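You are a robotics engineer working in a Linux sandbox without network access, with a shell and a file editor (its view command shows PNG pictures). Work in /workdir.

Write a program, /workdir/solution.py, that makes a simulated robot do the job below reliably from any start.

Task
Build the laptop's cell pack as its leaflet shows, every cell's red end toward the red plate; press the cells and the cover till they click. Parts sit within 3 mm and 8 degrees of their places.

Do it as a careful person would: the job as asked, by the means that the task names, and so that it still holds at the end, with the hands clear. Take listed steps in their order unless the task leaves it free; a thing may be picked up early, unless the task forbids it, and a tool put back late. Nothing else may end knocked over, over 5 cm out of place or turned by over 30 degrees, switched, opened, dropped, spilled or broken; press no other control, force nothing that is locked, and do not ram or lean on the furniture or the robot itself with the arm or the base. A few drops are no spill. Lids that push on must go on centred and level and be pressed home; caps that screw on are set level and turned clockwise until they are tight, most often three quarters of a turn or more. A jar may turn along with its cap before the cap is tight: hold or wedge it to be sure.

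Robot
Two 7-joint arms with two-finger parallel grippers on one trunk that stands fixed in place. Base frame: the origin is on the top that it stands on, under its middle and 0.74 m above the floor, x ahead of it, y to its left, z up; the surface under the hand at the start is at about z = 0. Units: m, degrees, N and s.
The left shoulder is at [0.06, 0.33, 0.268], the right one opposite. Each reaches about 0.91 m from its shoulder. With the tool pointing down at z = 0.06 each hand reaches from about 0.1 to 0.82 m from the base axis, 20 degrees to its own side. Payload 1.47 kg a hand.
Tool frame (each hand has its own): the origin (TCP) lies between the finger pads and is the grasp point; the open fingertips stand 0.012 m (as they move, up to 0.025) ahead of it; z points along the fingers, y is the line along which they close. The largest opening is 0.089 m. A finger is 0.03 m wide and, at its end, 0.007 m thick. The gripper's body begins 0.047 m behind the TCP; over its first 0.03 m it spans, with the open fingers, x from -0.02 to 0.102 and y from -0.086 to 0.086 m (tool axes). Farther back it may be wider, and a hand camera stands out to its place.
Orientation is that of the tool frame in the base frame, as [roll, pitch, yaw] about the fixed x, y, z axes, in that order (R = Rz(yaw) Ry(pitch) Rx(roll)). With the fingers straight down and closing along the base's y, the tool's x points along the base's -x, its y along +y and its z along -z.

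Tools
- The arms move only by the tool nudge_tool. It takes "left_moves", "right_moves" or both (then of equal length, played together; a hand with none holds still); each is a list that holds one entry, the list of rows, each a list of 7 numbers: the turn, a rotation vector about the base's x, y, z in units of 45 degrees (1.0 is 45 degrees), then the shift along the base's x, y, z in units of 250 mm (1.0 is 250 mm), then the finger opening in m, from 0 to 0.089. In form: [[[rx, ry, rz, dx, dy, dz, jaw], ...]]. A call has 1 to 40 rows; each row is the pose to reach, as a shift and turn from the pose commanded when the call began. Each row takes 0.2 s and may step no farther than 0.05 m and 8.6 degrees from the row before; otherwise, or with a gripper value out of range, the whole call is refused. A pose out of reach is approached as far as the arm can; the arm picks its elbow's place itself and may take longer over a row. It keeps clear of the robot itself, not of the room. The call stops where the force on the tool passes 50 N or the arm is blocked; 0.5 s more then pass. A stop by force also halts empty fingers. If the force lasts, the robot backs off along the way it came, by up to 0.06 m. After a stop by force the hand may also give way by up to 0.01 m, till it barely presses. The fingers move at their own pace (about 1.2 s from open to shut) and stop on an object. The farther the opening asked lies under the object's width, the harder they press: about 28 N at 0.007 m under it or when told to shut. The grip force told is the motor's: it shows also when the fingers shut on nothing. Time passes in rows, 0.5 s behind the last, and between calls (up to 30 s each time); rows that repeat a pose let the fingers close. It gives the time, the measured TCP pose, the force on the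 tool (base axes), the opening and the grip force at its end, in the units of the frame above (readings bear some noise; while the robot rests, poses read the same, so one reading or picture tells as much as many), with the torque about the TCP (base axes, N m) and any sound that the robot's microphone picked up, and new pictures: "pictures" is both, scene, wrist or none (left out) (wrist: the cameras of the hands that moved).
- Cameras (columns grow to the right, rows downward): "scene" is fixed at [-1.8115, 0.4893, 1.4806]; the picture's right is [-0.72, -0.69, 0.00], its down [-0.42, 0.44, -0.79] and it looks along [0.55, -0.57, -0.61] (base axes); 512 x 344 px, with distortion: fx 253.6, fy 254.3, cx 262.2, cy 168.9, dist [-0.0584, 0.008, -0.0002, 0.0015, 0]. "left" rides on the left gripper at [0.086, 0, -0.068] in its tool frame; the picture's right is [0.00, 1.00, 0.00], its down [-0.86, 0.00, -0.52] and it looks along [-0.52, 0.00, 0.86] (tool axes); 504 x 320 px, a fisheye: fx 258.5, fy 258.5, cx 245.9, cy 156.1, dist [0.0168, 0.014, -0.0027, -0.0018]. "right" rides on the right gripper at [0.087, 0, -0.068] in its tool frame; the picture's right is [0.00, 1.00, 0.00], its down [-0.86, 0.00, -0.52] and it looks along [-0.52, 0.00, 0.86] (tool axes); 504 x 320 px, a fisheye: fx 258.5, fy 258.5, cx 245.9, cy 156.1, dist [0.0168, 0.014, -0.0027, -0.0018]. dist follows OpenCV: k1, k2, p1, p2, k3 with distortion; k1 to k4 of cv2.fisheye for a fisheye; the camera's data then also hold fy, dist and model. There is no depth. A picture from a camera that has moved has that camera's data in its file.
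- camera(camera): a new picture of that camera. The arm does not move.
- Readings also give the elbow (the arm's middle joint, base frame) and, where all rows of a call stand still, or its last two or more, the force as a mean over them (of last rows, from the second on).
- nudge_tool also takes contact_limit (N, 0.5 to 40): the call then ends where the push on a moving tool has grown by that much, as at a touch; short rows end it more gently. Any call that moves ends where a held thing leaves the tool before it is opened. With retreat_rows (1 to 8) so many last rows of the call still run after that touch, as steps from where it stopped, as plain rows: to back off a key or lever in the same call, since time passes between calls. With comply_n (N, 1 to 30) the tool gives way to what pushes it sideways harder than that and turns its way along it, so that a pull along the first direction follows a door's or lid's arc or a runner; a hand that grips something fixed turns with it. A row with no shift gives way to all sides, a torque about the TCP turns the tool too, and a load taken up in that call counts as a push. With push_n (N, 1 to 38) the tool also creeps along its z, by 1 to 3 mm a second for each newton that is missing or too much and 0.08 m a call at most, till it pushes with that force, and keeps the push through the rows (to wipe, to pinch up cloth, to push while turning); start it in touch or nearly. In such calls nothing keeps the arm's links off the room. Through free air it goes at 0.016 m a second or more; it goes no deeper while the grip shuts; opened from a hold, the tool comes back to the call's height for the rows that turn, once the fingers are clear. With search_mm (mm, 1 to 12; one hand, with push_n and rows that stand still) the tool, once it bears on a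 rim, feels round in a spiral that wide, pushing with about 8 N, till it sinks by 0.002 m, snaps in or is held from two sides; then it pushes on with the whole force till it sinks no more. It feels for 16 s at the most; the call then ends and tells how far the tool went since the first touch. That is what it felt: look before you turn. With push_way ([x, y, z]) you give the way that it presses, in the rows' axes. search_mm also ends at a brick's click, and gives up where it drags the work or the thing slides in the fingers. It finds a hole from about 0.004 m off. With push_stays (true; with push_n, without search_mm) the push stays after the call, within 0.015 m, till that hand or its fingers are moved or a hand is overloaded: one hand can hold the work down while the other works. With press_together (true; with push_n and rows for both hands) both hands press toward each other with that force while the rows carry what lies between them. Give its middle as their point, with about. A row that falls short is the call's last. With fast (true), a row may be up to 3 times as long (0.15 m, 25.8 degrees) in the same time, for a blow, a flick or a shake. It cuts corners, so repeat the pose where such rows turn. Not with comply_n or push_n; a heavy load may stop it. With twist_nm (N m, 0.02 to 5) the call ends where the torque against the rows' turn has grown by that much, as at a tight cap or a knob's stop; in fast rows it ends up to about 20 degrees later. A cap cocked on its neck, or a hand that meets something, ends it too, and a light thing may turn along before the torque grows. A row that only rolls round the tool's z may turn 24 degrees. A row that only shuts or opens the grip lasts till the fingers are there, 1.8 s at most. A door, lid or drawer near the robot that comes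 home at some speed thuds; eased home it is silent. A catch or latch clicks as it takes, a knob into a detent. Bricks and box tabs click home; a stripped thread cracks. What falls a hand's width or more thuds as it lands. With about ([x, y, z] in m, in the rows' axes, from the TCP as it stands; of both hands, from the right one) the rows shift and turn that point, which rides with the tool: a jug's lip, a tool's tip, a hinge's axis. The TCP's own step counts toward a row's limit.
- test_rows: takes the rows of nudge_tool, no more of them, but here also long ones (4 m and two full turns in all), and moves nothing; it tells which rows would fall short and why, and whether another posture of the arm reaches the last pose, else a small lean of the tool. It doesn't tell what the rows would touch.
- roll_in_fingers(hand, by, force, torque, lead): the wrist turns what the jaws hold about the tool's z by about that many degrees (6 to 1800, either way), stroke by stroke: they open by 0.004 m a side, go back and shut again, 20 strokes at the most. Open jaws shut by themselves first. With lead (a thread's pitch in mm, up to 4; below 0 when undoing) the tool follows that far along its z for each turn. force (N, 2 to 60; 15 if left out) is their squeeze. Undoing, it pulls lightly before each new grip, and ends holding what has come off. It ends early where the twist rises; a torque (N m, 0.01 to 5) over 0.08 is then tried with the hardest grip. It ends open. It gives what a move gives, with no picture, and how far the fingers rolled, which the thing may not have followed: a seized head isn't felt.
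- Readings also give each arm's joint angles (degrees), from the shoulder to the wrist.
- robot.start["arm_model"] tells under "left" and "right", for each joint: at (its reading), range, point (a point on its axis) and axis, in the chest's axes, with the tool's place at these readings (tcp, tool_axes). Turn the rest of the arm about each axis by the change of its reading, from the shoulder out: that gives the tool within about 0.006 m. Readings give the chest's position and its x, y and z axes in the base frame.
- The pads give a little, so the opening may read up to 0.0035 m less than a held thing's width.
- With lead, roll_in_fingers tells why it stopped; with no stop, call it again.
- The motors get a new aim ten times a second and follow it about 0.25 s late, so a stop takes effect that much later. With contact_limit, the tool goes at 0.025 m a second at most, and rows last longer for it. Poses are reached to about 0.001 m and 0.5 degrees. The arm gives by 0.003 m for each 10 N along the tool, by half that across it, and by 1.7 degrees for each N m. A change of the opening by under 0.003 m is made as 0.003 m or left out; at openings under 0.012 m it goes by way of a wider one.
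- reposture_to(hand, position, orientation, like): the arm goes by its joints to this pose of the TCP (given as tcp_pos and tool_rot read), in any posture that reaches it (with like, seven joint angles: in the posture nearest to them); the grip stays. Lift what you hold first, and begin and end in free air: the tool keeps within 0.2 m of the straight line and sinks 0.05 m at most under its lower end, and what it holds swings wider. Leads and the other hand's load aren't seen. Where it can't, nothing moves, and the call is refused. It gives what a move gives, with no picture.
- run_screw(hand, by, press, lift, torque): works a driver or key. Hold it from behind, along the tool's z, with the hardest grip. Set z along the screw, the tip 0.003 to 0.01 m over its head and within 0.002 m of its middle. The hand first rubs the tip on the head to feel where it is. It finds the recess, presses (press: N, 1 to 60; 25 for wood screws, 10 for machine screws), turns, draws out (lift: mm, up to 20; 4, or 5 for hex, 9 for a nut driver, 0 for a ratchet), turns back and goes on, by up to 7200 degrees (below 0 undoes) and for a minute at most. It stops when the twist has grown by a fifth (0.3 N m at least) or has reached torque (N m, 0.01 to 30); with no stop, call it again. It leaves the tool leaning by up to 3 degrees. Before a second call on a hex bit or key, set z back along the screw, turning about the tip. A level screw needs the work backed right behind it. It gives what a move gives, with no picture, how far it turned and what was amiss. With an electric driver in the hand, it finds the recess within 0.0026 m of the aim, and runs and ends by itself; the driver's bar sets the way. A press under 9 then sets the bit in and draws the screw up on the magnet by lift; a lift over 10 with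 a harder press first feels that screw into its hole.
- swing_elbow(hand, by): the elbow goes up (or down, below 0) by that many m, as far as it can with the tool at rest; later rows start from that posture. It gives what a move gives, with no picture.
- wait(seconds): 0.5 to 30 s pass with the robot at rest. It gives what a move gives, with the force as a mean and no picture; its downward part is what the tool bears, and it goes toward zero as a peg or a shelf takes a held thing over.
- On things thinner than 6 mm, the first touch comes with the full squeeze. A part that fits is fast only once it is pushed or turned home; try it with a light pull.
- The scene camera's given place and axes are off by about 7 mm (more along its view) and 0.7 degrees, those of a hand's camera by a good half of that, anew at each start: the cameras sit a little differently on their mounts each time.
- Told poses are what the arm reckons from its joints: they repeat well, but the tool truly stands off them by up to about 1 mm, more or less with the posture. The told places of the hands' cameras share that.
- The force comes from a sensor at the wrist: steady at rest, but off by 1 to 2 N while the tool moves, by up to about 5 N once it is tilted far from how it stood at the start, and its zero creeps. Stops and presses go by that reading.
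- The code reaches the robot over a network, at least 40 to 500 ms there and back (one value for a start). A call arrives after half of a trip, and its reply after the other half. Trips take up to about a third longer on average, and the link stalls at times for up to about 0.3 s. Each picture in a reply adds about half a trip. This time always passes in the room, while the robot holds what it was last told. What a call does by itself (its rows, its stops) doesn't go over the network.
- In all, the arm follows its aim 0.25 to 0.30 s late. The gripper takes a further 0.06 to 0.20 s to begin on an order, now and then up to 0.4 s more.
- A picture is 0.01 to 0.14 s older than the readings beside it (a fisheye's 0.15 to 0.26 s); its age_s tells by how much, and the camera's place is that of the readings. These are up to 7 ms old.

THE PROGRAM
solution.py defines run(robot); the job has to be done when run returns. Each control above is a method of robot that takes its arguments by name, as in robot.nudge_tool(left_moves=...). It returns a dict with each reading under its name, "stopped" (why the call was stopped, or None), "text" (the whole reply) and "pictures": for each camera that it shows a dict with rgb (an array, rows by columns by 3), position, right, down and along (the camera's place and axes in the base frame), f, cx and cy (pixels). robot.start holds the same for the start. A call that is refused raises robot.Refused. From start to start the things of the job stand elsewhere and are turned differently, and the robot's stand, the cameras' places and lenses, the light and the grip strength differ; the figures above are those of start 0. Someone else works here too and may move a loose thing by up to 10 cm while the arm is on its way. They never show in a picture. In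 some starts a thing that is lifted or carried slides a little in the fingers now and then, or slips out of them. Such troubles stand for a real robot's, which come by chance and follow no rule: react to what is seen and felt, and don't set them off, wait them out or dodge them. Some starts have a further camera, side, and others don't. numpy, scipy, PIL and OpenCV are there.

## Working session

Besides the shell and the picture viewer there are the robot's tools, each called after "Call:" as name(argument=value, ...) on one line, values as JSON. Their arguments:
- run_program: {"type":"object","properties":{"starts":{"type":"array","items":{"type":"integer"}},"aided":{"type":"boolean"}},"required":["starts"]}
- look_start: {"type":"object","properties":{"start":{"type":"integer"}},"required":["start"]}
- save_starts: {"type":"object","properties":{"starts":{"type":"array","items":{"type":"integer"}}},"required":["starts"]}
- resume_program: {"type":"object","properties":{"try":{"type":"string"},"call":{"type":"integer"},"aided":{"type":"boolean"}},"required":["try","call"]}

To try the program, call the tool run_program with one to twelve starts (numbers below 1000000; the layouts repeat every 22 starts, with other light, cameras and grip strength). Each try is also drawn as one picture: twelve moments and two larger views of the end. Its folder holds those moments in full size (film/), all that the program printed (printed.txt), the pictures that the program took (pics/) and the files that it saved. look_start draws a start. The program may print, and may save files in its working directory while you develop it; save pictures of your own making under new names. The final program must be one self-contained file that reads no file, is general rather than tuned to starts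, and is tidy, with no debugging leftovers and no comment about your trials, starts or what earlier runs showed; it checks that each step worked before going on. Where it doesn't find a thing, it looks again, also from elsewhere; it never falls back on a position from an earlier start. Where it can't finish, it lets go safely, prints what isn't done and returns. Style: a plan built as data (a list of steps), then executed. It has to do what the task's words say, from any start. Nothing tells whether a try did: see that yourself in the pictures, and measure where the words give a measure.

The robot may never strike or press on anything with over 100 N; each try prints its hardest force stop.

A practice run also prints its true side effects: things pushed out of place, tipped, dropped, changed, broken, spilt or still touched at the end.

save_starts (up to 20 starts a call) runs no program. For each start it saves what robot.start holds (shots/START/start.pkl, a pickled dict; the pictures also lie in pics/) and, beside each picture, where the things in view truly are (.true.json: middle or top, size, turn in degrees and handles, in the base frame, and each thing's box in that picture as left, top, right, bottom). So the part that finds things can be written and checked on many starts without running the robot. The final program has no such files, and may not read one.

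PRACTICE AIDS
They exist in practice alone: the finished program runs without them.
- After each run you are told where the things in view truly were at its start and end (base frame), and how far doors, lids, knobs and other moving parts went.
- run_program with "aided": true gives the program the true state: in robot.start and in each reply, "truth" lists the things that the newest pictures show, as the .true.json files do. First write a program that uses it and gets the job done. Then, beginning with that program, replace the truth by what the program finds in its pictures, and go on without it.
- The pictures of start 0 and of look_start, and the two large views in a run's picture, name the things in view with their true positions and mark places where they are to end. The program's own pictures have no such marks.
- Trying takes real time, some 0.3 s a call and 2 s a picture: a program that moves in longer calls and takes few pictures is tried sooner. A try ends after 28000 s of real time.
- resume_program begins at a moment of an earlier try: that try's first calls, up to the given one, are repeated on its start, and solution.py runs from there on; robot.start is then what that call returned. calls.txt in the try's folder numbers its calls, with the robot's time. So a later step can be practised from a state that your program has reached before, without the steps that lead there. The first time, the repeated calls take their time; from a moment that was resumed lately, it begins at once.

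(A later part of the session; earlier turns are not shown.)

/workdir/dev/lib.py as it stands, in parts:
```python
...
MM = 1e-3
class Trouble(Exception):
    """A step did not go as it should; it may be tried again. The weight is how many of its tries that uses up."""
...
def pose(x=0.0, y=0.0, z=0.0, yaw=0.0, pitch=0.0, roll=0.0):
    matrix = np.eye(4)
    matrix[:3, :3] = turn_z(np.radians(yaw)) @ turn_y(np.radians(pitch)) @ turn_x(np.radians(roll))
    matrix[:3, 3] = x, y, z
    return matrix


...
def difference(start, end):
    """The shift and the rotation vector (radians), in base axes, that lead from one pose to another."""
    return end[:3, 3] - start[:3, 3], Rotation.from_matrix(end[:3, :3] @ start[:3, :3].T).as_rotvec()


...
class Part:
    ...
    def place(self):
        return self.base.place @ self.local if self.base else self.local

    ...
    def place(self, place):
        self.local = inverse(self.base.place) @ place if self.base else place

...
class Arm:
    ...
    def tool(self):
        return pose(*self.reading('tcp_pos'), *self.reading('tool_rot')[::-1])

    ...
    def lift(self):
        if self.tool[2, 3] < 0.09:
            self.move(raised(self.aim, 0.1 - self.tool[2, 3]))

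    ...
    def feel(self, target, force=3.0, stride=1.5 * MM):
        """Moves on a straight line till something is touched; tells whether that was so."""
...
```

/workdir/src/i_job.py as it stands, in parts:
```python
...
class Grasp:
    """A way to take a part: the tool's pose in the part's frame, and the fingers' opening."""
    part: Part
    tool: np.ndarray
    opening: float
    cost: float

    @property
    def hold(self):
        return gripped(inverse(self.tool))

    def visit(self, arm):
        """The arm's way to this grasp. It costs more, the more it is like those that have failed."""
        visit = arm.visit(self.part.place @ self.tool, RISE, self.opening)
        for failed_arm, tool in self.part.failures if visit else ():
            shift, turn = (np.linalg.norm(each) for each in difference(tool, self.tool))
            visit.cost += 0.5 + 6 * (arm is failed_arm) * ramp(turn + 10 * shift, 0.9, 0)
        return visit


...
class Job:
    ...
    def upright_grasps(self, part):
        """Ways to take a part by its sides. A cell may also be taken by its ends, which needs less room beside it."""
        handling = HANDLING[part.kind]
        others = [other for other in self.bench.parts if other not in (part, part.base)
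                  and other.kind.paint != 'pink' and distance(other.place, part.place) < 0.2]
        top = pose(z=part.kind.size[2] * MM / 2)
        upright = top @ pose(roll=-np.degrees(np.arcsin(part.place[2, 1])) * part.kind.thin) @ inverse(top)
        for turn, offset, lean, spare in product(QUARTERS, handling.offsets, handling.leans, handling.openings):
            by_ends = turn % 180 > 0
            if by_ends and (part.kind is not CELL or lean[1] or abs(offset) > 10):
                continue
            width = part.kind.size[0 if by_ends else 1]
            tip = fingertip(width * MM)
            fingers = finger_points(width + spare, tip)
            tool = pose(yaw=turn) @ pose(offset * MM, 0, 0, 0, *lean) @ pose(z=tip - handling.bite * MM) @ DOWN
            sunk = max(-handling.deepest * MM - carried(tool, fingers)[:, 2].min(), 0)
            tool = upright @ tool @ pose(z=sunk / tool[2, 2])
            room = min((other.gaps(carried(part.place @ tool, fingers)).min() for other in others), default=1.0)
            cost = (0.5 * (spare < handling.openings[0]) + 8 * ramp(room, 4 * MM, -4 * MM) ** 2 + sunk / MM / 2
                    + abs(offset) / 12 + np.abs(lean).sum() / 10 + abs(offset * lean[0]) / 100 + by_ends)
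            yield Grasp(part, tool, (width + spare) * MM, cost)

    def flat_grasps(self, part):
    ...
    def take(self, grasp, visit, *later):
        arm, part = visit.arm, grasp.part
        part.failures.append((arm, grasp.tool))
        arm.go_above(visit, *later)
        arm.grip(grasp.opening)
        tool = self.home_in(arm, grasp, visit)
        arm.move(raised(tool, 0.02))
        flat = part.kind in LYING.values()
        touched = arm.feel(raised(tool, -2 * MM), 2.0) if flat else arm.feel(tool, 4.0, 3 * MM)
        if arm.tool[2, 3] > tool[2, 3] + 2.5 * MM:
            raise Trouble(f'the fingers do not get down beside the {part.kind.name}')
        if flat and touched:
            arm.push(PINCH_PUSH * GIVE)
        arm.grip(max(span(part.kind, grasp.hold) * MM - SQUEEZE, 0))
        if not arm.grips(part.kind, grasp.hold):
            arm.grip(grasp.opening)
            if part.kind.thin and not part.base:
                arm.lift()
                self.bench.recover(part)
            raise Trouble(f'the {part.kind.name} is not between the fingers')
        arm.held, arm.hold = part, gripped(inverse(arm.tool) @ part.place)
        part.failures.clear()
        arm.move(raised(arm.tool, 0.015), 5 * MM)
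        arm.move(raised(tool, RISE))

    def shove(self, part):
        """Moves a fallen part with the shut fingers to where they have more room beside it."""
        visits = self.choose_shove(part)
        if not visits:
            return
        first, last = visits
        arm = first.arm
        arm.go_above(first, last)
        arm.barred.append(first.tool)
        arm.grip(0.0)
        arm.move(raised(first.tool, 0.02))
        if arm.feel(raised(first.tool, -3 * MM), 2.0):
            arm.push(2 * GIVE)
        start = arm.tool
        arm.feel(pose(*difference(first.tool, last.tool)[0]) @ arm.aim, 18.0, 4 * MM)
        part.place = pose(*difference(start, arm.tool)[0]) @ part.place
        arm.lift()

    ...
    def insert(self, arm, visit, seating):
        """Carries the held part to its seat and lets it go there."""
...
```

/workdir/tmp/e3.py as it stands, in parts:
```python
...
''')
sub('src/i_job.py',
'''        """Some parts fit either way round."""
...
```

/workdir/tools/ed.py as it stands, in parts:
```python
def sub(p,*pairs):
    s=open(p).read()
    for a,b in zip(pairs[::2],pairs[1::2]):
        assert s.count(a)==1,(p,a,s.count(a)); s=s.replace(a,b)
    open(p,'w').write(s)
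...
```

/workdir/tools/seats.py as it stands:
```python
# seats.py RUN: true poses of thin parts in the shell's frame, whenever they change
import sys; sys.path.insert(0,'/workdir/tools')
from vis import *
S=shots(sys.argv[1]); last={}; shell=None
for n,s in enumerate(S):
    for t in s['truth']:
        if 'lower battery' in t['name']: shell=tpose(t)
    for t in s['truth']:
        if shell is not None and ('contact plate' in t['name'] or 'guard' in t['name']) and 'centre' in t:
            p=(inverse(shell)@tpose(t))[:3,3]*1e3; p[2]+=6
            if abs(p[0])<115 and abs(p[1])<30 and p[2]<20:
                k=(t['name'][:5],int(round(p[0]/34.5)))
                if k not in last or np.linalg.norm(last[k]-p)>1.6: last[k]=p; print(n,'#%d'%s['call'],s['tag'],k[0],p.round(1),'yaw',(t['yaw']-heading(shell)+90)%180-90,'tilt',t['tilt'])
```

```bash
cd /workdir && python3 - <<'E'
import sys; sys.path.insert(0,'tools')
from ed import *
sub('src/i_job.py','''    """A way to take a part: the tool's pose in the part's frame, and the fingers' opening."""
    part: Part
    tool: np.ndarray
    opening: float
    cost: float
''','''    """A way to take a part: the tool's pose in the part's frame, and the fingers' opening. One that is not firm gets
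    only the fingers' corners round a cell's end: it can roll the cell, but not lift it."""
    part: Part
    tool: np.ndarray
    opening: float
    cost: float
    firm: bool = True
''',
"            yield Grasp(part, tool, (width + spare) * MM, cost)\n","            yield Grasp(part, tool, (width + spare) * MM, cost, not all(lean) or abs(tool[0, 3]) < 25 * MM)\n",
'''        if flat and touched:
''','''        if not grasp.firm:
            self.roll_aside(arm, grasp)
            raise Trouble('the cell had to be rolled to where the hand has room')
        if flat and touched:
''',
'''    def shove(self, part):
''','''    def roll_aside(self, arm, grasp):
        """Rolls a cell between the open fingers to the side that the hand leans to."""
        part, start = grasp.part, arm.tool
        arm.feel(pose(*part.place[:3, 1] * np.copysign(0.024, grasp.tool[1, 3])) @ arm.aim, 5.0, 2 * MM)
        part.place = pose(*0.8 * difference(start, arm.tool)[0]) @ part.place
        arm.lift()

    def shove(self, part):
''')
E
tools/build.sh dev dev/main.py; python3 tools/unused.py; grep -n "cell 6" runs/053_start66/log.txt | head -1;  grep -m1 -B3 "== STEP cell 6" runs/053_start66/log.txt | cut -c1-100; grep -n "guard board" runs/053_start70/log.txt | head -0; awk '/== STEP guard/{f=1} /== STEP cell 1/{f=0} f' runs/053_start70/log.txt | grep -v 'track' | cut -c1-140 | sed -n '1,48p'; python3 tools/seats.py 053_start70
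```

```text
unused globally: ['_', 'run']
undefined: set()
long: [] blank3: 0
532:== STEP cell 6 cpu 76
  #351 t729 nud r d[-0.07 -0.42 -1.8 ] r0.0 n3 -> [256.2  11.3  44.1] g0.0 F[-2.5 -2.7 12.5] snap 
  #352 t731 nud r d[ 0.52  0.74 15.1 ] r0.1 n4 -> [255.6  11.1  54.9] g0.0 F[-0.4  0.2  1. ]  
  #353 t732 nud r d[ 0.   0.  45.1] r0.0 n2 -> [255.8  10.5  98.8] g0.0 F[-0.1  0.3  1. ]  
== STEP cell 6 cpu 76
== STEP guard board cpu 39
 take guard board (402.4 124.0 14.0|-116.8) right grasp (0.0 0.0 28.0|180.0) lean -0 0 open 20 cost 0.0 0.5 ['2.5']
  #137 t260 rep l J[  62  -44  -58  142   84  -10 -110] off 5 -> [553.8 385.2 299.5] g0.0 F[ 0.5  0.2 -0.1]  
  #138 t262 rep l J[  47  -44  -52  123   51   36 -118] off 4 -> [550.2 394.1 539.1] g0.0 F[ 1.   0.4 -0.1]  
  #139 t264 rep l J[  29  -42  -46  105   12   81 -120] off 5 -> [412.7 467.6 524.6] g0.0 F[ 0.7 -0.1  0.1]  
  #140 t265 rep l J[  19  -46  -41   88  -35  124 -115] off 1 -> [142.  638.8 499.8] g0.0 F[-0.1 -0.3  0.1]  
  #141 t268 rep r J[ 50   2 -10  96  -3  81 -54] off 2 -> [445.5 -27.8 343.3] g88.8 F[0.2 0.4 0.2]  
  #142 t269 rep r J[ 57  26  -4 102   2  52 -12] off 1 -> [401.6 123.6 112.6] g88.8 F[0.4 0.5 0.4]  
  #143 t271 nud r d[0. 0. 0.] r0.0 n1 -> [402.5 123.8 112.7] g19.6 F[0.2 0.2 0.1]  
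  #144 t272 nud r d[0. 0. 0.] r0.0 n1 PIC42 -> [402.5 123.8 112.7] g19.6 F[0.1 0.4 0.1]  
  #145 t274 nud r d[ -1.39  -1.45 -38.02] r0.1 n4 PIC43 -> [400.5 121.7  74.3] g19.6 F[0.1 0.2 0.3]  
  #146 t275 nud r d[-0.97 -1.92  0.  ] r0.0 n3 PIC44 -> [400.1 120.   74.6] g19.6 F[0.3 0.4 0.3]  
  #147 t276 nud r d[ -0.45  -0.92 -12.  ] r0.0 n1 -> [399.2 118.5  62.9] g19.6 F[0.5 0.5 0.3]  
  #148 t278 nud r d[  0.     0.35 -20.22] r0.0 n7 lim4 -> [399.6 119.6  42.2] g19.6 F[0.4 0.3 0.2]  
  #149 t279 nud r d[0. 0. 0.] r0.0 n1 -> [399.5 119.5  42. ] g2.2 F[0.4 0.2 0.3]  
  #150 t281 nud r d[ 0.01 -0.05 15.02] r0.3 n4 -> [399.5 119.6  56.4] g2.2 F[0.4 0.2 0.3]  
  #151 t282 nud r d[-0.01  0.05 54.98] r0.3 n2 -> [399.2 119.6 111.1] g2.2 F[0.2 0.3 0.1]  
 insert
  #152 t284 rep r J[ 61  42   3  76  -3  63 -18] off 3 -> [355.7 246.2 115.5] g2.2 F[0.5 0.1 0.2]  
  #153 t286 rep r J[ 70  58   4  49  -4  74 -26] off 1 -> [280.3 336.1 109.1] g2.2 F[0.4 0.4 0.3]  
  #154 t287 nud r d[0. 0. 0.] r0.0 n1 PIC45 -> [280.5 335.9 109.4] g2.2 F[0.4 0.4 0.3]  
  #155 t289 nud r d[ -0.63   0.96 -35.  ] r0.4 n4 PIC46 -> [279.6 337.7  74.5] g2.2 F[0.4 0.3 0.1]  
   book guard board ERR[5.2 -0.3 -0.5|0.1] tilt0
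  #156 t290 nud r d[  5.35   1.46 -14.5 ] r0.1 n2 -> [284.7 338.3  60.2] g2.2 F[0.4 0.2 0.1]  
  #157 t292 nud r d[ 0.  0. -8.] r0.0 n6 lim3 -> [284.9 338.5  52.2] g2.2 F[0.4 0.3 0.1]  
  #158 t294 nud r d[-6.71 -1.09  0.  ] r0.0 n5 lim3 -> [278.5 337.8  51.7] g2.2 F[0.6 0.5 0.2]  
  #159 t295 nud r d[0.79 0.13 8.  ] r0.0 n3 -> [278.7 337.8  60.1] g2.2 F[0.3 0.3 0.3]  
  #160 t298 nud r d[  0.    0.  -22.5] r0.0 n16 lim3 -> [279.3 338.9  48.7] g2.2 F[0.3 0.3 0.7]  STOP stopped in row 12 (right hand): the fo
  #161 t299 nud r d[ 0.    0.   25.82] r0.0 n2 -> [278.7 337.9  74.3] g2.2 F[0.2 0.2 0.2]  
  #162 t300 nud r d[0. 0. 0.] r0.0 n1 PIC47 -> [278.8 338.   74.6] g2.2 F[0.2 0.3 0. ]  
   book guard board ERR[5.1 0.0 -0.4|0.1] tilt1
  #163 t301 nud r d[  6.16  -1.41 -14.5 ] r0.2 n2 -> [285.3 336.2  59.8] g2.2 F[0.3 0.4 0.1]  
  #164 t303 nud r d[ 0.    0.29 -8.  ] r0.0 n6 lim3 -> [285.  336.8  51.4] g2.2 F[0.4 0.  0.3]  
  #165 t304 nud r d[-6.71 -1.08  0.  ] r0.0 n5 lim3 -> [278.1 335.4  52.4] g2.2 F[0.6 0.4 0.2]  
  #166 t306 nud r d[0.79 0.13 8.  ] r0.0 n3 -> [279.4 335.9  60.4] g2.2 F[0.5 0.3 0. ]  
  #167 t308 nud r d[  0.    0.  -22.5] r0.0 n16 lim3 -> [279.6 336.7  49. ] g2.2 F[0.3 0.3 1.3]  STOP stopped in row 11 (right hand): the fo
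  #168 t309 nud r d[ 0.    0.   25.52] r0.0 n2 -> [279.  335.8  74. ] g2.2 F[0.6 0.1 0. ]  
  #169 t310 nud r d[0. 0. 0.] r0.0 n1 PIC48 -> [279.3 335.9  74. ] g2.2 F[0.4 0.2 0.2]  
   book guard board ERR[5.2 0.5 -0.0|0.1] tilt1
  #170 t312 nud r d[  5.71   2.9  -14.5 ] r0.2 n2 -> [285.3 338.8  59.8] g2.2 F[ 0.4  0.2 -0.1]  
  #171 t314 nud r d[ 0.  0. -8.] r0.1 n6 lim3 -> [285.  338.6  51.4] g2.2 F[0.3 0.3 0.3]  
  #172 t315 nud r d[-6.71 -0.99  0.  ] r0.1 n5 lim3 -> [278.4 338.1  52.3] g2.2 F[0.4 0.3 0.1]  
  #173 t316 nud r d[0.79 0.13 8.  ] r0.0 n3 -> [278.5 338.4  60. ] g2.2 F[0.5 0.5 0. ]  
  #174 t319 nud r d[  0.18   0.   -22.5 ] r0.0 n16 lim3 -> [279.2 338.8  49.2] g2.2 F[ 0.2 -0.1  1.1]  STOP stopped in row 11 (right hand): 
  #175 t320 nud r d[ 0.    0.   25.32] r0.0 n2 -> [278.7 337.1  73.6] g2.2 F[ 0.6  0.3 -0.2]  
  #176 t321 nud r d[0. 0. 0.] r0.0 n1 PIC49 -> [278.9 337.4  73.9] g2.2 F[0.6 0.3 0.2]  
   book guard board ERR[5.7 -0.1 -0.1|0.1] tilt0
  #177 t322 nud r d[  7.25   0.51 -14.28] r0.3 n2 -> [286.5 338.3  60.2] g2.2 F[0.2 0.2 0.2]  
26 #62 red plate red c [102.9  -2.1  11. ] yaw 0.0 tilt 0
31 #84 black plate black [-103.6   -1.8   11. ] yaw 0.0 tilt 0
36 #106 first white plate white [34.2 -1.4 11. ] yaw 0.0 tilt 0
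41 #131 second white plate white [-33.7  -1.8  11. ] yaw 0.0 tilt 0
67 #267 guard board green [-0.4 23.3 12. ] yaw 0.0 tilt 0
```

```bash
cd /workdir; ls; wc -l src/*.py; cat tools/build.sh; ls runs | tail -20
```

```text
__pycache__
dev
pics
runs
shots
solution.py
src
start0
tmp
tools
   121 src/a_geometry.py
   131 src/b_arms.py
   262 src/d_vision.py
   184 src/e_shapes.py
   131 src/f_finding.py
   371 src/g_motion.py
   504 src/h_bench.py
   716 src/i_job.py
  2420 total
#!/bin/bash
# build.sh [dev]: joins src/*.py into lib.py (for tools) and solution.py
cd /workdir
cat src/*.py > dev/lib.py
if [ "$1" = dev ]; then cat dev/lib.py dev/hook.py $2 > solution.py; elif [ "$1" = final ]; then cp dev/lib.py solution.py; fi
051_start54
051_start55
051_start56
051_start57
052_start58
052_start59
052_start60
052_start61
052_start62
052_start63
052_start64
052_start65
052_start66
052_start67
053_start41
053_start63
053_start66
053_start68
053_start69
053_start70
```

```bash
cd /workdir; cat src/i_job.py
```

```text
# ---------------------------------------------------------------- the job

@dataclass
class Handling:
    """How a kind of part is held and put in; in mm and degrees."""
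    openings: tuple   # of the fingers as they come down, beyond its width
    release: float    # the opening beyond its width that lets it go
    bite: float       # how far the fingertips reach below its middle
    deepest: float    # how far a corner of theirs may reach below its middle
    offsets: tuple    # where along its length it may be held
    leans: tuple      # how the hand may lean along it and across it
    floor: float      # how far above the table the fingers stay as it is put in; it falls the rest of the way
    play: float       # how far short of that it may stop and yet be in


LEANS = ((0, 0), (20, 0), (-20, 0))
CELL_LEANS = tuple(product((0, 20, -20, 40, -40), (0, 20, -20)))
FLAT_LEANS = tuple(product((0, 15, -15, 45, -45), (0, 8, -8, 16, -16, 30, -30)))
FLAT_OFFSETS = (0, 8, -8, 16, -16, 27, -27)
HANDLING = {**dict.fromkeys(PLATES.values(), Handling((15,), 10, -2.7, 0.3, (0,), LEANS, 12.3, 5)),
            **dict.fromkeys((BOARD, INVERTED_BOARD), Handling((18,), 11, -3.5, 0.3, (0,), LEANS, 12.3, 5)),
            **dict.fromkeys(LEANING.values(), Handling((18,), 10, -2, 0.3, (0,), LEANS, 0, 0)),
            **dict.fromkeys(LYING.values(), Handling((8, 4.5), 10, 4, 0, FLAT_OFFSETS, FLAT_LEANS, 0, 0)),
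            CELL: Handling((17.6, 8.6), 4.6, 4, 7.5, (0, -10, 10, -20, 20), CELL_LEANS, 21.6, 0),
            COVER: Handling((18, 10), 10, 2.8, 8, (0, -15, 15), LEANS, 2, 5)}
SQUEEZE = 11 * MM
PINCH_PUSH = 18.0   # N; keeps the fingertips from riding up on a flat part
# Where a part is offered to its seat, one place after the other: along and across the part, in mm.
OFFERS = ((0, 0), (1, 0), (-1, 0), (0, 1), (0, -1), (2, 0), (-2, 0), (0, 2), (0, -2))
RISE = 0.07
LEEWAYS = (0.0, 5 * MM, 10 * MM)
RIB_OPENING = 14 * MM
SEAT_PLAY = 2.5 * MM
PRESS_LIMIT = 46.0
TRIES = 30


@dataclass(eq=False)
class Step:
    """A part, its seat in the shell's frame, and whether it is pressed till it clicks."""
    name: str
    kind: Kind
    seat: np.ndarray
    clicks: bool = False

    @property
    def seatings(self):
        """The plates are the same either way round."""
        return [self.seat] + ([self.seat @ HALF_TURN] if self.kind in PLATES.values() else [])


def seat(x, y, z, yaw=0):
    return pose(x * MM, y * MM, z * MM, yaw)


# The shell's x runs toward the red plate, its y toward the guard board; a cell's x runs toward its red end.
PLAN = [Step('red plate', PLATES['red'], seat(103.5, -2, 11.3, 90)),
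        Step('black plate', PLATES['black'], seat(-103.5, -2, 11.3, 90)),
        Step('first white plate', PLATES['white'], seat(34.5, -2, 11.3, 90)),
        Step('second white plate', PLATES['white'], seat(-34.5, -2, 11.3, 90)),
        Step('guard board', BOARD, seat(0, 23.4, 11.5)),
        *(Step(f'cell {1 + k}', CELL, seat(x, y, 11.6), clicks=True)
          for k, (y, x) in enumerate(product((9.1, -13.1), (69, 0, -69)))),
        Step('cover', COVER, seat(0, 0, 15.5), clicks=True)]


@dataclass
class Grasp:
    """A way to take a part: the tool's pose in the part's frame, and the fingers' opening. One that is not firm gets
    only the fingers' corners round a cell's end: it can roll the cell, but not lift it."""
    part: Part
    tool: np.ndarray
    opening: float
    cost: float
    firm: bool = True

    @property
    def hold(self):
        return gripped(inverse(self.tool))

    def visit(self, arm):
        """The arm's way to this grasp. It costs more, the more it is like those that have failed."""
        visit = arm.visit(self.part.place @ self.tool, RISE, self.opening)
        for failed_arm, tool in self.part.failures if visit else ():
            shift, turn = (np.linalg.norm(each) for each in difference(tool, self.tool))
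            visit.cost += 0.5 + 6 * (arm is failed_arm) * ramp(turn + 10 * shift, 0.9, 0)
        return visit


def gripped(hold):
    """A part's pose in the tool's frame once the fingers have shut on it and squared it."""
    across = hold[:3, abs(hold[1, :3]).argmax()]
    across = across * np.sign(across[1])
    turn = unit(np.cross(across, [0, 1, 0])) * np.degrees(np.arccos(min(across[1], 1)))
    squared = small_move([0, 0, 0, *turn]) @ hold
    squared[:3, 3] = hold[:3, 3] * [1, 0, 1]
    return squared


def squarely_held(hold):
    """Whether a lying part is held by its edges, near its middle and square to the fingers."""
    return abs(hold[0, 0]) > 0.99 and hold[2, 2] < -0.99 and abs(hold[0, 3]) < 10 * MM


def release_gap(kind, hold):
    return (span(kind, hold) + HANDLING[kind].release) * MM


def resting(kind, hold):
    """How a held part is set down on the table, and what kind it is then. An inverted board is to topple over."""
    if kind is INVERTED_BOARD:
        return pose(z=8.3 * MM, roll=-30), LYING[BOARD]
    if kind not in LYING.values():
        return pose(z=kind.height), kind.upright
    if span(kind, hold) == kind.size[2]:
        return pose(z=kind.proper.height) @ ON_SIDE, kind.proper
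    return pose(z=kind.height), kind


def finger_points(opening, tip):
    """Points on the ends of both fingers, in the tool's frame."""
    return np.vstack([box(range(-15, 16, 3), way * (opening / 2 + np.array([0, thick / 2, thick])), [tip / MM - back])
                      for way in (1, -1) for thick, back in ((7, 0), (7, 4), (7, 9), (12, 14))])


def release_pose(kind, hold, place):
    """The tool's pose as it lets a part go into a seat at this place."""
    tool, handling = place @ inverse(hold), HANDLING[kind]
    fingers = finger_points(release_gap(kind, hold) / MM, fingertip(kind.size[1] * MM))
    return raised(tool, max(handling.floor * MM - carried(tool, fingers)[:, 2].min(), 0))


def touch_pose(place):
    """The pose at which the shut fingers, pointing down along this place's z, touch it with their lowest part."""
    tool = place @ DOWN
    points = carried(tool, finger_points(0, fingertip(0.0)))
    lowest = points[points[:, 2] < points[:, 2].min() + 0.5 * MM].mean(0)
    return pose(*(place[:3, 3] - lowest)) @ tool


class Job:
    def __init__(self, robot):
        self.body = Body(robot)
        self.bench = Bench(self.body)
        self.offered = None   # the part that has been let go over its seat, and its pose in the shell's frame

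    @property
    def carrier(self):
        return next((arm for arm in self.body.arms if arm.held), None)

    # -- choosing

    def grasps(self, part):
        if part.kind in LYING.values():
            return sorted(self.flat_grasps(part), key=lambda grasp: grasp.cost)[:80]
        return self.upright_grasps(part)

    def upright_grasps(self, part):
        """Ways to take a part by its sides. A cell may also be taken by its ends, which needs less room beside it."""
        handling = HANDLING[part.kind]
        others = [other for other in self.bench.parts if other not in (part, part.base)
                  and other.kind.paint != 'pink' and distance(other.place, part.place) < 0.2]
        top = pose(z=part.kind.size[2] * MM / 2)
        upright = top @ pose(roll=-np.degrees(np.arcsin(part.place[2, 1])) * part.kind.thin) @ inverse(top)
        for turn, offset, lean, spare in product(QUARTERS, handling.offsets, handling.leans, handling.openings):
            by_ends = turn % 180 > 0
            if by_ends and (part.kind is not CELL or lean[1] or abs(offset) > 10):
                continue
            width = part.kind.size[0 if by_ends else 1]
            tip = fingertip(width * MM)
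            fingers = finger_points(width + spare, tip)
            tool = pose(yaw=turn) @ pose(offset * MM, 0, 0, 0, *lean) @ pose(z=tip - handling.bite * MM) @ DOWN
            sunk = max(-handling.deepest * MM - carried(tool, fingers)[:, 2].min(), 0)
            tool = upright @ tool @ pose(z=sunk / tool[2, 2])
            room = min((other.gaps(carried(part.place @ tool, fingers)).min() for other in others), default=1.0)
            cost = (0.5 * (spare < handling.openings[0]) + 8 * ramp(room, 4 * MM, -4 * MM) ** 2 + sunk / MM / 2
                    + abs(offset) / 12 + np.abs(lean).sum() / 10 + abs(offset * lean[0]) / 100 + by_ends)
            yield Grasp(part, tool, (width + spare) * MM, cost, not all(lean) or abs(tool[0, 3]) < 25 * MM)

    def flat_grasps(self, part):
        """Ways to take a lying part by its edges or its ends, the fingers coming down as far as the things let them."""
        handling, half, to_part = HANDLING[part.kind], np.array(part.kind.size) * MM / 2, inverse(part.place)
        ways = product(QUARTERS, handling.offsets, handling.leans, handling.openings)
        for turn, offset, lean, spare in ways:
            by_ends = turn % 180 > 0
            width = part.kind.size[0 if by_ends else 1]
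            if width > 70:
                continue
            tip = fingertip(width * MM)
            frame = pose(*part.place[:3, 3], heading(part.place) + turn)
            tool = frame @ pose(offset * MM, 0, 0, 0, *lean) @ pose(z=tip) @ DOWN
            fingers = carried(tool, np.vstack([finger_points(width, tip), finger_points(width + spare, tip)]))
            clearance = (fingers[:, 2] - self.bench.heights(fingers, 1.5 * MM, part)).min()
            edges = box(range(-15, 16, 2), (-width / 2, width / 2), [tip / MM])
            tips = carried(to_part @ tool, edges).reshape(-1, 2, 3)
            beside = abs(tips[..., int(by_ends)]) < half[int(by_ends)] - MM
            bites = np.sort(np.where(beside, half[2] - tips[..., 2], -1.0), 0)[-2:].mean(0)
            drop = min(clearance, handling.bite * MM - bites.min())
            bite = bites.min() + drop * to_part[2, 2]
            if bite > 0.5 * MM:
                cost = (5 * ramp(bite, 1.8 * MM, 0.5 * MM) + 5 * ramp(beside.sum(0).min(), 6, 2) + by_ends
                        + 0.5 * (spare < handling.openings[0]) + abs(offset) / 8 + np.abs(lean).sum() / 10)
                yield Grasp(part, to_part @ raised(tool, -drop), (width + spare) * MM, cost)

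    def shifts(self, part):
        """Shifts that give a fallen part more room, with their costs; the best first."""
        room, body, found = self.bench.room_about(part), carried(part.place, filling(part.kind)), []
        for angle, length in product(QUARTERS, (0.02, 0.045, 0.075, 0.11, 0.15)):
            shift = length * pose(yaw=heading(part.place) + angle)[:3, 0]
            swept = (body + np.linspace(0, shift, 16)[:, None]).reshape(-1, 3)
            blocked = self.bench.heights(swept, 0.0, part) > swept[:, 2] + MM
            blocked |= (room(swept) < MM) & (self.bench.heights(swept, 0.012) == 0)
            found.append((40 * blocked.mean() + 8 * ramp(room(body + shift), 0.02, 0).mean() + 20 * length, shift))
        return sorted(found, key=lambda each: each[0])

    def contacts(self, part, shift):
        """Poses behind a part from which the shut fingers can give it a shift, with their costs; the best first."""
        fingers, track = finger_points(0, fingertip(0.0)), np.linspace(0, shift, 16)[:, None]
        body, way = carried(part.place, filling(part.kind)), unit(shift)
        across = np.cross([0, 0, 1], way)
        for aside, yaw in product((0, 0.35, -0.35, 0.6, -0.6), QUARTERS):
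            tool = touch_pose(levelled(part.place, 0.0) @ pose(yaw=yaw))
            tool[:3, 3] += across * aside * (np.ptp(body @ across) / 2 + 0.015)
            tool[:3, 3] += way * ((body @ way).min() - (carried(tool, fingers) @ way).max() - 5 * MM)
            swept = carried(tool, fingers) + track
            floor = (self.bench.heights(swept, 1.5 * MM, part) - swept[..., 2]).max(1)
            if floor.max() < body[:, 2].max() - MM:
                yield 2.4 * abs(aside), raised(tool, floor.max() + 3 * MM * (floor[0] < floor.max()))

    def choose_shove(self, part):
        """The visits at both ends of the best way to shift a part, if possible to where it can be taken."""
        best, least, place = None, np.inf, part.place
        for cost, shift in self.shifts(part):
            ways = (([arm.visit(each, RISE, 0.0) for each in (tool, pose(*shift) @ tool)], cost + extra)
                    for extra, tool in self.contacts(part, shift) for arm in self.body.arms if cost + extra < least)
            visits, cost = next((way for way in ways if all(way[0])), (None, np.inf))
            if visits:
                part.place = pose(*shift) @ place
                cost += 0 if self.choose(None, [part], 8) else 5
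                part.place = place
            if cost < least:
                best, least = visits, cost
        return best

    def visit_holding(self, arm, kind, hold, tool, start=None):
        return arm.visit(tool, RISE, release_gap(kind, hold), kind.balls(hold), start)

    def way_in(self, step, arm, hold, start=None):
        """The visit that takes a held part to its seat, and its pose in the shell's frame."""
        if hold[2, 2] > -0.9 or abs(hold[1, 0]) > 0.5:
            return None, None
        for seating in step.seatings:
            tool = release_pose(step.kind, hold, self.bench.shell.place @ seating)
            put = self.visit_holding(arm, step.kind, hold, tool, start)
            if put:
                put.cost += 0 if seating is step.seat else 8
                return put, seating
        return None, None

    def choose(self, step, parts, least=np.inf):
        """The best grasp that costs less than given, and its visits. For a step, the same hand puts the part in."""
        best = None
        grasps = sorted((grasp for part in parts for grasp in self.grasps(part)), key=lambda grasp: grasp.cost)
        for grasp, arm in product(grasps, self.body.arms):
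            visits = [grasp.visit(arm) if grasp.cost < least - 0.5 else None]
            if step and visits[0] and grasp.cost + visits[0].cost < least:
                visits.append(self.way_in(step, arm, grasp.hold, visits[0].way[-1])[0])
            if all(visits) and grasp.cost + sum(visit.cost for visit in visits) < least:
                best, least = (grasp, *visits), grasp.cost + sum(visit.cost for visit in visits)
        return best

    def resting_places(self, arm, part, hold):
        """Poses in which a part may be laid down, each with the part as it will then lie: where it came from, if that
        was a good place, and on the bare table."""
        shell = self.bench.shell.place
        on_table = part.kind in (CELL, COVER) and part.place[2, 3] < part.kind.height + 2 * MM
        if part.base or on_table and part not in self.bench.in_the_way():
            yield part.place, Part(part.kind, part.place)
        if not part.base:
            points, (attitude, kind) = self.bench.free_places(part), resting(part.kind, hold)
            handy = np.array([0.33, 0.5 * (shell[1, 3] + shoulder(arm.side)[1] / 3), 0])
            points = points[np.argsort(np.linalg.norm(points - handy, axis=1))][:96:8]
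            for point, turn in product(points, (0, 180, 90, 270)):
< truncated lines 284-396 >
...held part has slid in the fingers."""
        kind, place = arm.held.kind, arm.tool @ arm.hold
        bare = copy(view)
        bare.load = []
        guesses = slid(place, (0, 7, -7, 14, -14)) + [place @ pose(pitch=pitch) for pitch in (8, -8, 16, -16)]
        guesses += slid(place @ HALF_TURN, (0, 10, -10)) if kind is CELL else []
        unmoved = fit_thing(kind, kind.shape, [bare], [place], (0.25, 0.5, 0.25, 0, 0.25, 0.5), (2, 2))
        found = fit_thing(kind, kind.shape, [bare], guesses, (3, 1, 1, 0, 2, 1), (6, 3, 2, 2))
        plainly_moved = found.match > 0.95 and distance(found.place, place) > 2.5 * MM
        if plainly_moved or found.match > max(unmoved.match + 0.17, 0.6):
            arm.hold = gripped(inverse(arm.tool) @ found.place)

    def sight_shell(self, views, covers=()):
        if not self.bench.track(self.bench.shell, views, covers):
            raise self.bench.missed(self.bench.shell)

    def line_up(self, arm, visit, seating):
        """Looks at the held part and the shell from close above; gives the tool's pose that puts the part in."""
        kind, shell = arm.held.kind, self.bench.shell
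        view = arm.look()
        for _ in range(3):
            self.check_grip(arm)
            if kind in (CELL, COVER):
                self.measure_hold(arm, view)
            before = shell.place
            if kind is not COVER:
                self.sight_shell([view])
            tool = release_pose(kind, arm.hold, shell.place @ seating)
            shift, turn = difference(visit.tool, tool)
            if np.linalg.norm(shift) > 0.015 or np.linalg.norm(turn) > 0.25:
                raise Trouble(f'the shell or the {kind.name} has moved')
            if arm.tool[2, 3] < tool[2, 3] + 0.04 and distance(before, shell.place) < 2 * MM:
                break
            view = arm.look(raised(tool, 0.035))
        return tool

    def clear_slot(self, arm, tool):
        """Brings the board in sideways over the shell's wall, so that it pushes the plates' ends out of its slot."""
        level = raised(tool, 15 * MM + BOARD.height - (tool @ arm.hold)[2, 3])
        outside, inside = (pose(*self.bench.shell.place[:3, 1] * aside * MM) @ level for aside in (6, -0.8))
        arm.move(raised(outside, 8 * MM), 0.015)
        if not arm.feel(outside):
            arm.feel(inside)

    def lower(self, arm, tool):
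        """Lowers the held part into its seat; tells whether it went in, as far as can be felt through it."""
        handling = HANDLING[arm.held.kind]
        if not handling.play:
            return not arm.feel(tool, 2.0)
        arm.feel(raised(tool, -2 * MM))
        if arm.held.kind is COVER and SEAT_PLAY < arm.tool[2, 3] - tool[2, 3] < 9 * MM:
            arm.wiggle()
        return arm.tool[2, 3] - tool[2, 3] < handling.play * MM

    def insert(self, arm, visit, seating):
        """Carries the held part to its seat and lets it go there."""
        kind = arm.held.kind
        if kind is COVER:
            views = [self.bench.look_from(arm, raised(visit.hover, 0.01) @ pose(y=way * 0.11)) for way in (1, -1)]
            if any(views):
                self.sight_shell(list(filter(None, views)))
        arm.go_above(visit)
        for along, across in OFFERS:
            tool = self.line_up(arm, visit, seating)
            place = tool @ arm.hold @ pose(along * MM, across * MM)
            tool = place @ inverse(arm.hold)
            if kind is BOARD:
                self.clear_slot(arm, tool)
            arm.move(raised(tool, (23 + kind.size[2] / 2) * MM - place[2, 3]), 0.015, 2)
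            went_in = self.lower(arm, tool)
            self.check_grip(arm)
            if went_in:
                self.offered = arm.held, seating
                self.let_go(arm)
                arm.move(raised(arm.aim, 0.015), 5 * MM)
                return
            arm.move(raised(arm.aim, tool[2, 3] + 0.035 - arm.aim[2, 3]), 0.015)
        arm.barred.append(visit.tool)
        raise Trouble(f'the {kind.name} does not go in')

    def let_go(self, arm):
        part = arm.held
        part.base = None
        part.place, arm.held = arm.tool @ arm.hold, None
        arm.grip(release_gap(part.kind, arm.hold))

    def lay_down(self, arm, step=None):
        part = arm.held
        visit = self.stopover(step, arm, part, arm.hold) or self.stopover(None, arm, part, arm.hold)
        if not visit:
            raise Trouble(f'there is no place to put the {part.kind.name} down')
        arm.go_above(visit)
        arm.move(raised(visit.tool, 0.025))
        arm.feel(raised(visit.tool, -2 * MM), stride=3 * MM)
        self.check_grip(arm)
        self.let_go(arm)
        arm.move(raised(arm.aim, 0.02), 5 * MM)
        arm.move(visit.hover)
        if part.kind.thin:
            self.bench.recover(part)

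    def upend(self, arm):
        """Turns the hand up, so that a part held by its edges tips onto the lower finger; holds it by its faces."""
        kind, side = arm.held.kind, shoulder(arm.side)[1]
        tools = [pose(x, side * share, z, yaw, 65) @ pose(yaw=roll) for x, share, z, yaw, roll
                 in product((0.3, 0.45), (0.3, 1), (0.3, 0.42, 0.55), range(-90, 91, 30), (90, -90))]
        visits = [arm.visit(tool, 0.0, 0.03, arm.load) for tool in tools
                  if kind.proper is not BOARD or (tool @ arm.hold)[2, 1] > 0]
        if not any(visits):
            raise Trouble(f'the {arm.side} hand cannot turn the {kind.name} up')
        arm.go_above(min(filter(None, visits), key=lambda visit: visit.cost + 4 * visit.tool[2, 3]))
        for spare in (6, 9):
            self.check_grip(arm)
            arm.grip((kind.size[1] + spare) * MM)
            arm.grip(0.0)
            if not arm.holds:
                break
        else:
            raise Trouble(f'the {kind.name} does not tip over')
        along, up = [np.sign(arm.hold[0, 0] * (arm.tool @ arm.hold)[2, 1]), 0, 0], [0, 0, -1]
        arm.hold = pose(arm.hold[0, 3], 0, fingertip(0.0) - kind.proper.height)
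        arm.hold[:3, :3] = np.column_stack([along, up, np.cross(along, up)])
        self.check_grip(arm)

    def reach_over(self, choices, gap):
        """Brings a hand above the easiest of some poses in the shell's frame, each given with a cost.
        Gives the arm and that pose."""
        shell, best, least = self.bench.shell, None, np.inf
        for (cost, local), arm in product(choices, self.body.arms):
            if not cost and in_line(arm.tool, shell.place @ local, 0.03) and arm.tool[2, 3] < 0.15:
                return arm, local
        self.lift_hands()
        for (cost, local), arm in product(sorted(choices, key=lambda choice: choice[0]), self.body.arms):
            visit = arm.visit(shell.place @ local, RISE, gap) if cost < least else None
            if visit and cost + visit.cost < least:
                best, least = (visit, local), cost + visit.cost
        if not best:
            raise Trouble('no hand gets above the shell')
        best[0].arm.go_above(best[0])
        return best[0].arm, best[1]

    def hover_over(self, arm, local, lying=None):
        """Sees the shell again from close above a pose in its frame, with a part that lies loose in it.
        Gives that pose."""
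        shell = self.bench.shell
        planned = shell.place @ local
        view = arm.look(raised(planned, 0.03))
        if lying and lying[0].kind is COVER:
            found = fit_thing(COVER, COVER.shape, [view], slid(shell.place @ lying[1]), (10, 10, 3, 0, 2, 10))
            if found.match > 0.6 and abs(found.place[2, 3] - lying[1][2, 3]) < 3 * MM:
                shell.place = levelled(found.place @ inverse(lying[1]), 0.0)
        else:
            self.sight_shell([view], [(lying[0].kind.shape, shell.place @ lying[1])] if lying else [])
        if not in_line(shell.place @ local, planned):
            raise Trouble('the shell has moved')
        return shell.place @ local

    def draw_out(self, target):
        """Draws the empty shell over the table by its middle rib."""
        shell = self.bench.shell
        choices = [(1, touch_pose(seat(x, -2, 5, yaw))) for x in (0, 69, -69) for yaw in (0, 180)]
        arm, local = self.reach_over(choices, RIB_OPENING)
        arm.grip(RIB_OPENING)
        tool = self.hover_over(arm, local)
        arm.move(raised(tool, 0.012))
        if arm.feel(tool, 4.0):
            raise Trouble('the fingers do not get down beside the rib')
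        arm.grip(0.0)
        try:
            arm.feel(target @ local, 8.0, 3 * MM)
        finally:
            shell.place = levelled(arm.tool @ inverse(local), 0.0)
            arm.grip(RIB_OPENING)
            arm.lift()
        self.sight_shell([arm.look()])

    def press(self, arm, idle):
        """Presses straight down, harder and harder, till there is a click."""
        for _ in range(30):
            force = arm.reading('force') - idle
            if self.body.clicks or force[2] > PRESS_LIMIT or not arm.push(1.8 * MM, force[:2] * GIVE / 2):
                return

    def press_home(self, step, part, seating):
        """Feels that a part lies down in its seat, and presses it there if it is to click."""
        top = raised(seating, part.kind.size[2] * MM / 2)
        arm, local = self.reach_over([(np.abs(lean).sum() / 15, touch_pose(top @ pose(0, 0, 0, yaw, *lean)))
                                      for yaw in (0, 180) for lean in HANDLING[part.kind].leans], 0.0)
        tool = self.hover_over(arm, local, (part, seating))
        arm.move(raised(tool, 0.025))
        arm.grip(0.0)
        idle = arm.reading('force')
        touched = arm.feel(raised(tool, -4 * MM), stride=2 * MM)
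        if touched and part.kind is COVER and arm.tool[2, 3] > tool[2, 3] + SEAT_PLAY:
            arm.wiggle()
        seated = touched and abs(arm.tool[2, 3] - tool[2, 3]) < SEAT_PLAY
        if seated and step.clicks:
            self.press(arm, idle)
        arm.move(raised(arm.tool, 0.01), 5 * MM)
        arm.lift()
        if not seated:
            self.offered = None
            self.bench.recover(part)
            raise Trouble(f'the {part.kind.name} does not lie in its seat')
        if step.clicks and not self.body.clicks:
            raise Trouble('there was no click')

    # -- the steps

    def prepare(self):
        """Finds the things, and draws the shell a little away from a column that would hinder the hands."""
        self.bench.survey()
        target = self.bench.roomy_place()
        for _ in range(3):
            if not 0.012 < distance(self.bench.shell.place, target) < 0.045:
                return
            try:
                self.draw_out(target)
            except Trouble as trouble:
                print(f'shell: {trouble}')
                self.lift_hands()

    def fetch(self, step):
        """Takes a part for a step; one that has strayed comes first. What is in the way of a fallen part is taken
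        before it, and the part is shoved on if it cannot be taken."""
        parts = self.bench.find(step.kind)
        strays = [part for part in parts if self.bench.lies_on_shell(part.place) or step.kind.thin and not part.base]
        parts, fallen = strays[:1] or parts, bool(strays) and step.kind.thin
        choices = [parts]
        if fallen:
            choices = [[part] for part in self.bench.in_the_way() + parts if len(part.failures) < 3]
        for choice in choices:
            way = self.way_to_take(step, choice)
            if way:
                self.take(*way)
                return
        if fallen:
            parts[0].failures.clear()
            self.shove(parts[0])
        self.bench.recover(parts[0])
        raise Trouble(f'the {step.kind.name} could not be taken where it was')

    def advance(self, step):
        """Takes a step further from where it stands; tells whether it is done."""
        if not self.offered:
            if not self.carrier:
                self.fetch(step)
            arm = self.carrier
            if arm.held.kind in LYING.values() and squarely_held(arm.hold):
                self.upend(arm)
            put, seating = self.way_in(step, arm, arm.hold) if arm.held.kind is step.kind else (None, None)
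            if not put:
                self.lay_down(arm, step)
                return False
            self.insert(arm, put, seating)
        self.press_home(step, *self.offered)
        self.bench.seat(*self.offered)
        return True

    def back_off(self, step):
        """Gets the hands up after some trouble, and goes after what has slipped out of them."""
        for arm in self.body.arms:
            if arm.held:
                arm.grip(arm.jaw)
            lost = arm.held if arm.held and not arm.holds else None
            if lost:
                self.let_go(arm)
            arm.lift()
            if lost:
                self.go_after(step, lost)

    def go_after(self, step, lost):
        """Looks for a part that has slipped out. If it may have fallen into its seat, that is left to be felt."""
        found = lost.kind is not CELL and self.bench.recover(lost)
        part, within = (found, 3 * MM) if found else (lost, 0.012)
        self.offered = next(((part, seating) for seating in step.seatings if part.kind is step.kind
                             and in_line(part.place, self.bench.shell.place @ seating, within)), None)
        if not self.offered and lost.kind is CELL:
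            self.bench.recover(lost)

    def carry_out(self, step):
        """Tries a step again and again; tells whether it is done."""
        tries, troubled = TRIES, False
        self.offered, self.body.clicks, self.body.leeway = None, 0, 0.0
        for arm in self.body.arms:
            arm.shunned, arm.barred = [], []
        while tries > 0:
            try:
                if troubled:
                    self.back_off(step)
                if self.advance(step):
                    return True
                tries -= 1
            except Trouble as trouble:
                print(f'{step.name}: {trouble}')
                tries, troubled = tries - trouble.weight, True
        return False

    def withdraw(self):
        """Lays down what is still held, and takes the hands away from the pack."""
        for arm in self.body.arms:
            arm.shunned, arm.barred = [], []
            with suppress(Trouble):
                arm.lift()
                if arm.held:
                    self.lay_down(arm)
        for arm in self.body.arms if self.bench.shell else ():
            with suppress(Trouble):
                arm.park((self.bench.shell.place[None, :3, 3], np.array([0.12])))


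def run(robot):
    job, steps = Job(robot), list(PLAN)
    try:
        job.prepare()
        while steps and job.carry_out(steps[0]):
            steps.pop(0)
    except Exception as error:
        print(f'Stopping: {error!r}')
    job.withdraw()
    print('Not done: ' + ', '.join(step.name for step in steps) if steps else 'The pack is built.')
```

```bash
cd /workdir; sed -n 280,400p src/i_job.py
```

```text
            points, (attitude, kind) = self.bench.free_places(part), resting(part.kind, hold)
            handy = np.array([0.33, 0.5 * (shell[1, 3] + shoulder(arm.side)[1] / 3), 0])
            points = points[np.argsort(np.linalg.norm(points - handy, axis=1))][:96:8]
            for point, turn in product(points, (0, 180, 90, 270)):
                place = pose(*point, heading(shell) + turn)
                yield place @ attitude, Part(kind, raised(place, kind.height))

    def leads_on(self, step, part):
        """Whether a hand can take a part further: a lying one squarely, and the step's own to its seat."""
        if part.kind in LYING.values():
            way = self.choose(None, [part], 2.5)
            return bool(way) and squarely_held(way[0].hold) and way[0].opening > part.kind.size[1] * MM + 6 * MM
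        return bool(self.choose(step if part.kind is step.kind else None, [part], 10))

    def stopover(self, step, arm, part, hold):
        """A visit that lays a part down; for a step, at a place that leads on."""
        for place, laid in self.resting_places(arm, part, hold):
            put = self.visit_holding(arm, part.kind, hold, place @ inverse(hold))
            if put and (not step or put.cost < 5 and self.leads_on(step, laid)):
                return put
        return None

    def way_to_take(self, step, parts):
        """A grasp and its visits that lead to the seat, or else to a stopover; with ever less room if need be."""
        ready = all(part.kind is step.kind for part in parts)
        for leeway, dearest in product(LEEWAYS, (12, 16, np.inf)):
            self.body.leeway = leeway
            way = self.choose(step, parts, dearest) if ready else None
            if way:
                return way
            way = self.choose(None, parts, dearest)
            if way and self.stopover(step if ready else None, way[1].arm, way[0].part, way[0].hold):
                return way
        return None

    # -- handling

    def lift_hands(self):
        for arm in self.body.arms:
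            arm.lift()

    def home_in(self, arm, grasp, visit):
        """Looks at a part from ever closer; gives the tool's pose for the grasp."""
        part, views = grasp.part, [arm.look()]
        while True:
            before = part.place
            for each in filter(None, (part.base, part)):
                if not self.bench.track(each, views[-2:]) and not self.bench.track(each, views[-1:]):
                    raise self.bench.missed(each)
            tool = part.place @ grasp.tool
            shift, turn = difference(visit.tool, tool)
            if np.linalg.norm(shift) > 0.012 or np.linalg.norm(turn) > 0.25:
                part.failures.clear()
                raise Trouble(f'the {part.kind.name} has moved')
            if len(views) > 2 or len(views) > 1 and distance(before, part.place) < 2 * MM:
                return tool
            views.append(arm.look(raised(tool, 0.032)))

    def take(self, grasp, visit, *later):
        arm, part = visit.arm, grasp.part
        part.failures.append((arm, grasp.tool))
        arm.go_above(visit, *later)
        arm.grip(grasp.opening)
        tool = self.home_in(arm, grasp, visit)
        arm.move(raised(tool, 0.02))
        flat = part.kind in LYING.values()
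        touched = arm.feel(raised(tool, -2 * MM), 2.0) if flat else arm.feel(tool, 4.0, 3 * MM)
        if arm.tool[2, 3] > tool[2, 3] + 2.5 * MM:
            raise Trouble(f'the fingers do not get down beside the {part.kind.name}')
        if not grasp.firm:
            self.roll_aside(arm, grasp)
            raise Trouble('the cell had to be rolled to where the hand has room')
        if flat and touched:
            arm.push(PINCH_PUSH * GIVE)
        arm.grip(max(span(part.kind, grasp.hold) * MM - SQUEEZE, 0))
        if not arm.grips(part.kind, grasp.hold):
            arm.grip(grasp.opening)
            if part.kind.thin and not part.base:
                arm.lift()
                self.bench.recover(part)
            raise Trouble(f'the {part.kind.name} is not between the fingers')
        arm.held, arm.hold = part, gripped(inverse(arm.tool) @ part.place)
        part.failures.clear()
        arm.move(raised(arm.tool, 0.015), 5 * MM)
        arm.move(raised(tool, RISE))

    def roll_aside(self, arm, grasp):
        """Rolls a cell between the open fingers to the side that the hand leans to."""
        part, start = grasp.part, arm.tool
        arm.feel(pose(*part.place[:3, 1] * np.copysign(0.024, grasp.tool[1, 3])) @ arm.aim, 5.0, 2 * MM)
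        part.place = pose(*0.8 * difference(start, arm.tool)[0]) @ part.place
        arm.lift()

    def shove(self, part):
        """Moves a fallen part with the shut fingers to where they have more room beside it."""
        visits = self.choose_shove(part)
        if not visits:
            return
        first, last = visits
        arm = first.arm
        arm.go_above(first, last)
        arm.barred.append(first.tool)
        arm.grip(0.0)
        arm.move(raised(first.tool, 0.02))
        if arm.feel(raised(first.tool, -3 * MM), 2.0):
            arm.push(2 * GIVE)
        start = arm.tool
        arm.feel(pose(*difference(first.tool, last.tool)[0]) @ arm.aim, 18.0, 4 * MM)
        part.place = pose(*difference(start, arm.tool)[0]) @ part.place
        arm.lift()

    def check_grip(self, arm):
        if not arm.holds:
            raise Trouble(f'the {arm.held.kind.name} has slipped out')

    def measure_hold(self, arm, view):
        """Sees whether the held part has slid in the fingers."""
        kind, place = arm.held.kind, arm.tool @ arm.hold
        bare = copy(view)
        bare.load = []
        guesses = slid(place, (0, 7, -7, 14, -14)) + [place @ pose(pitch=pitch) for pitch in (8, -8, 16, -16)]
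```

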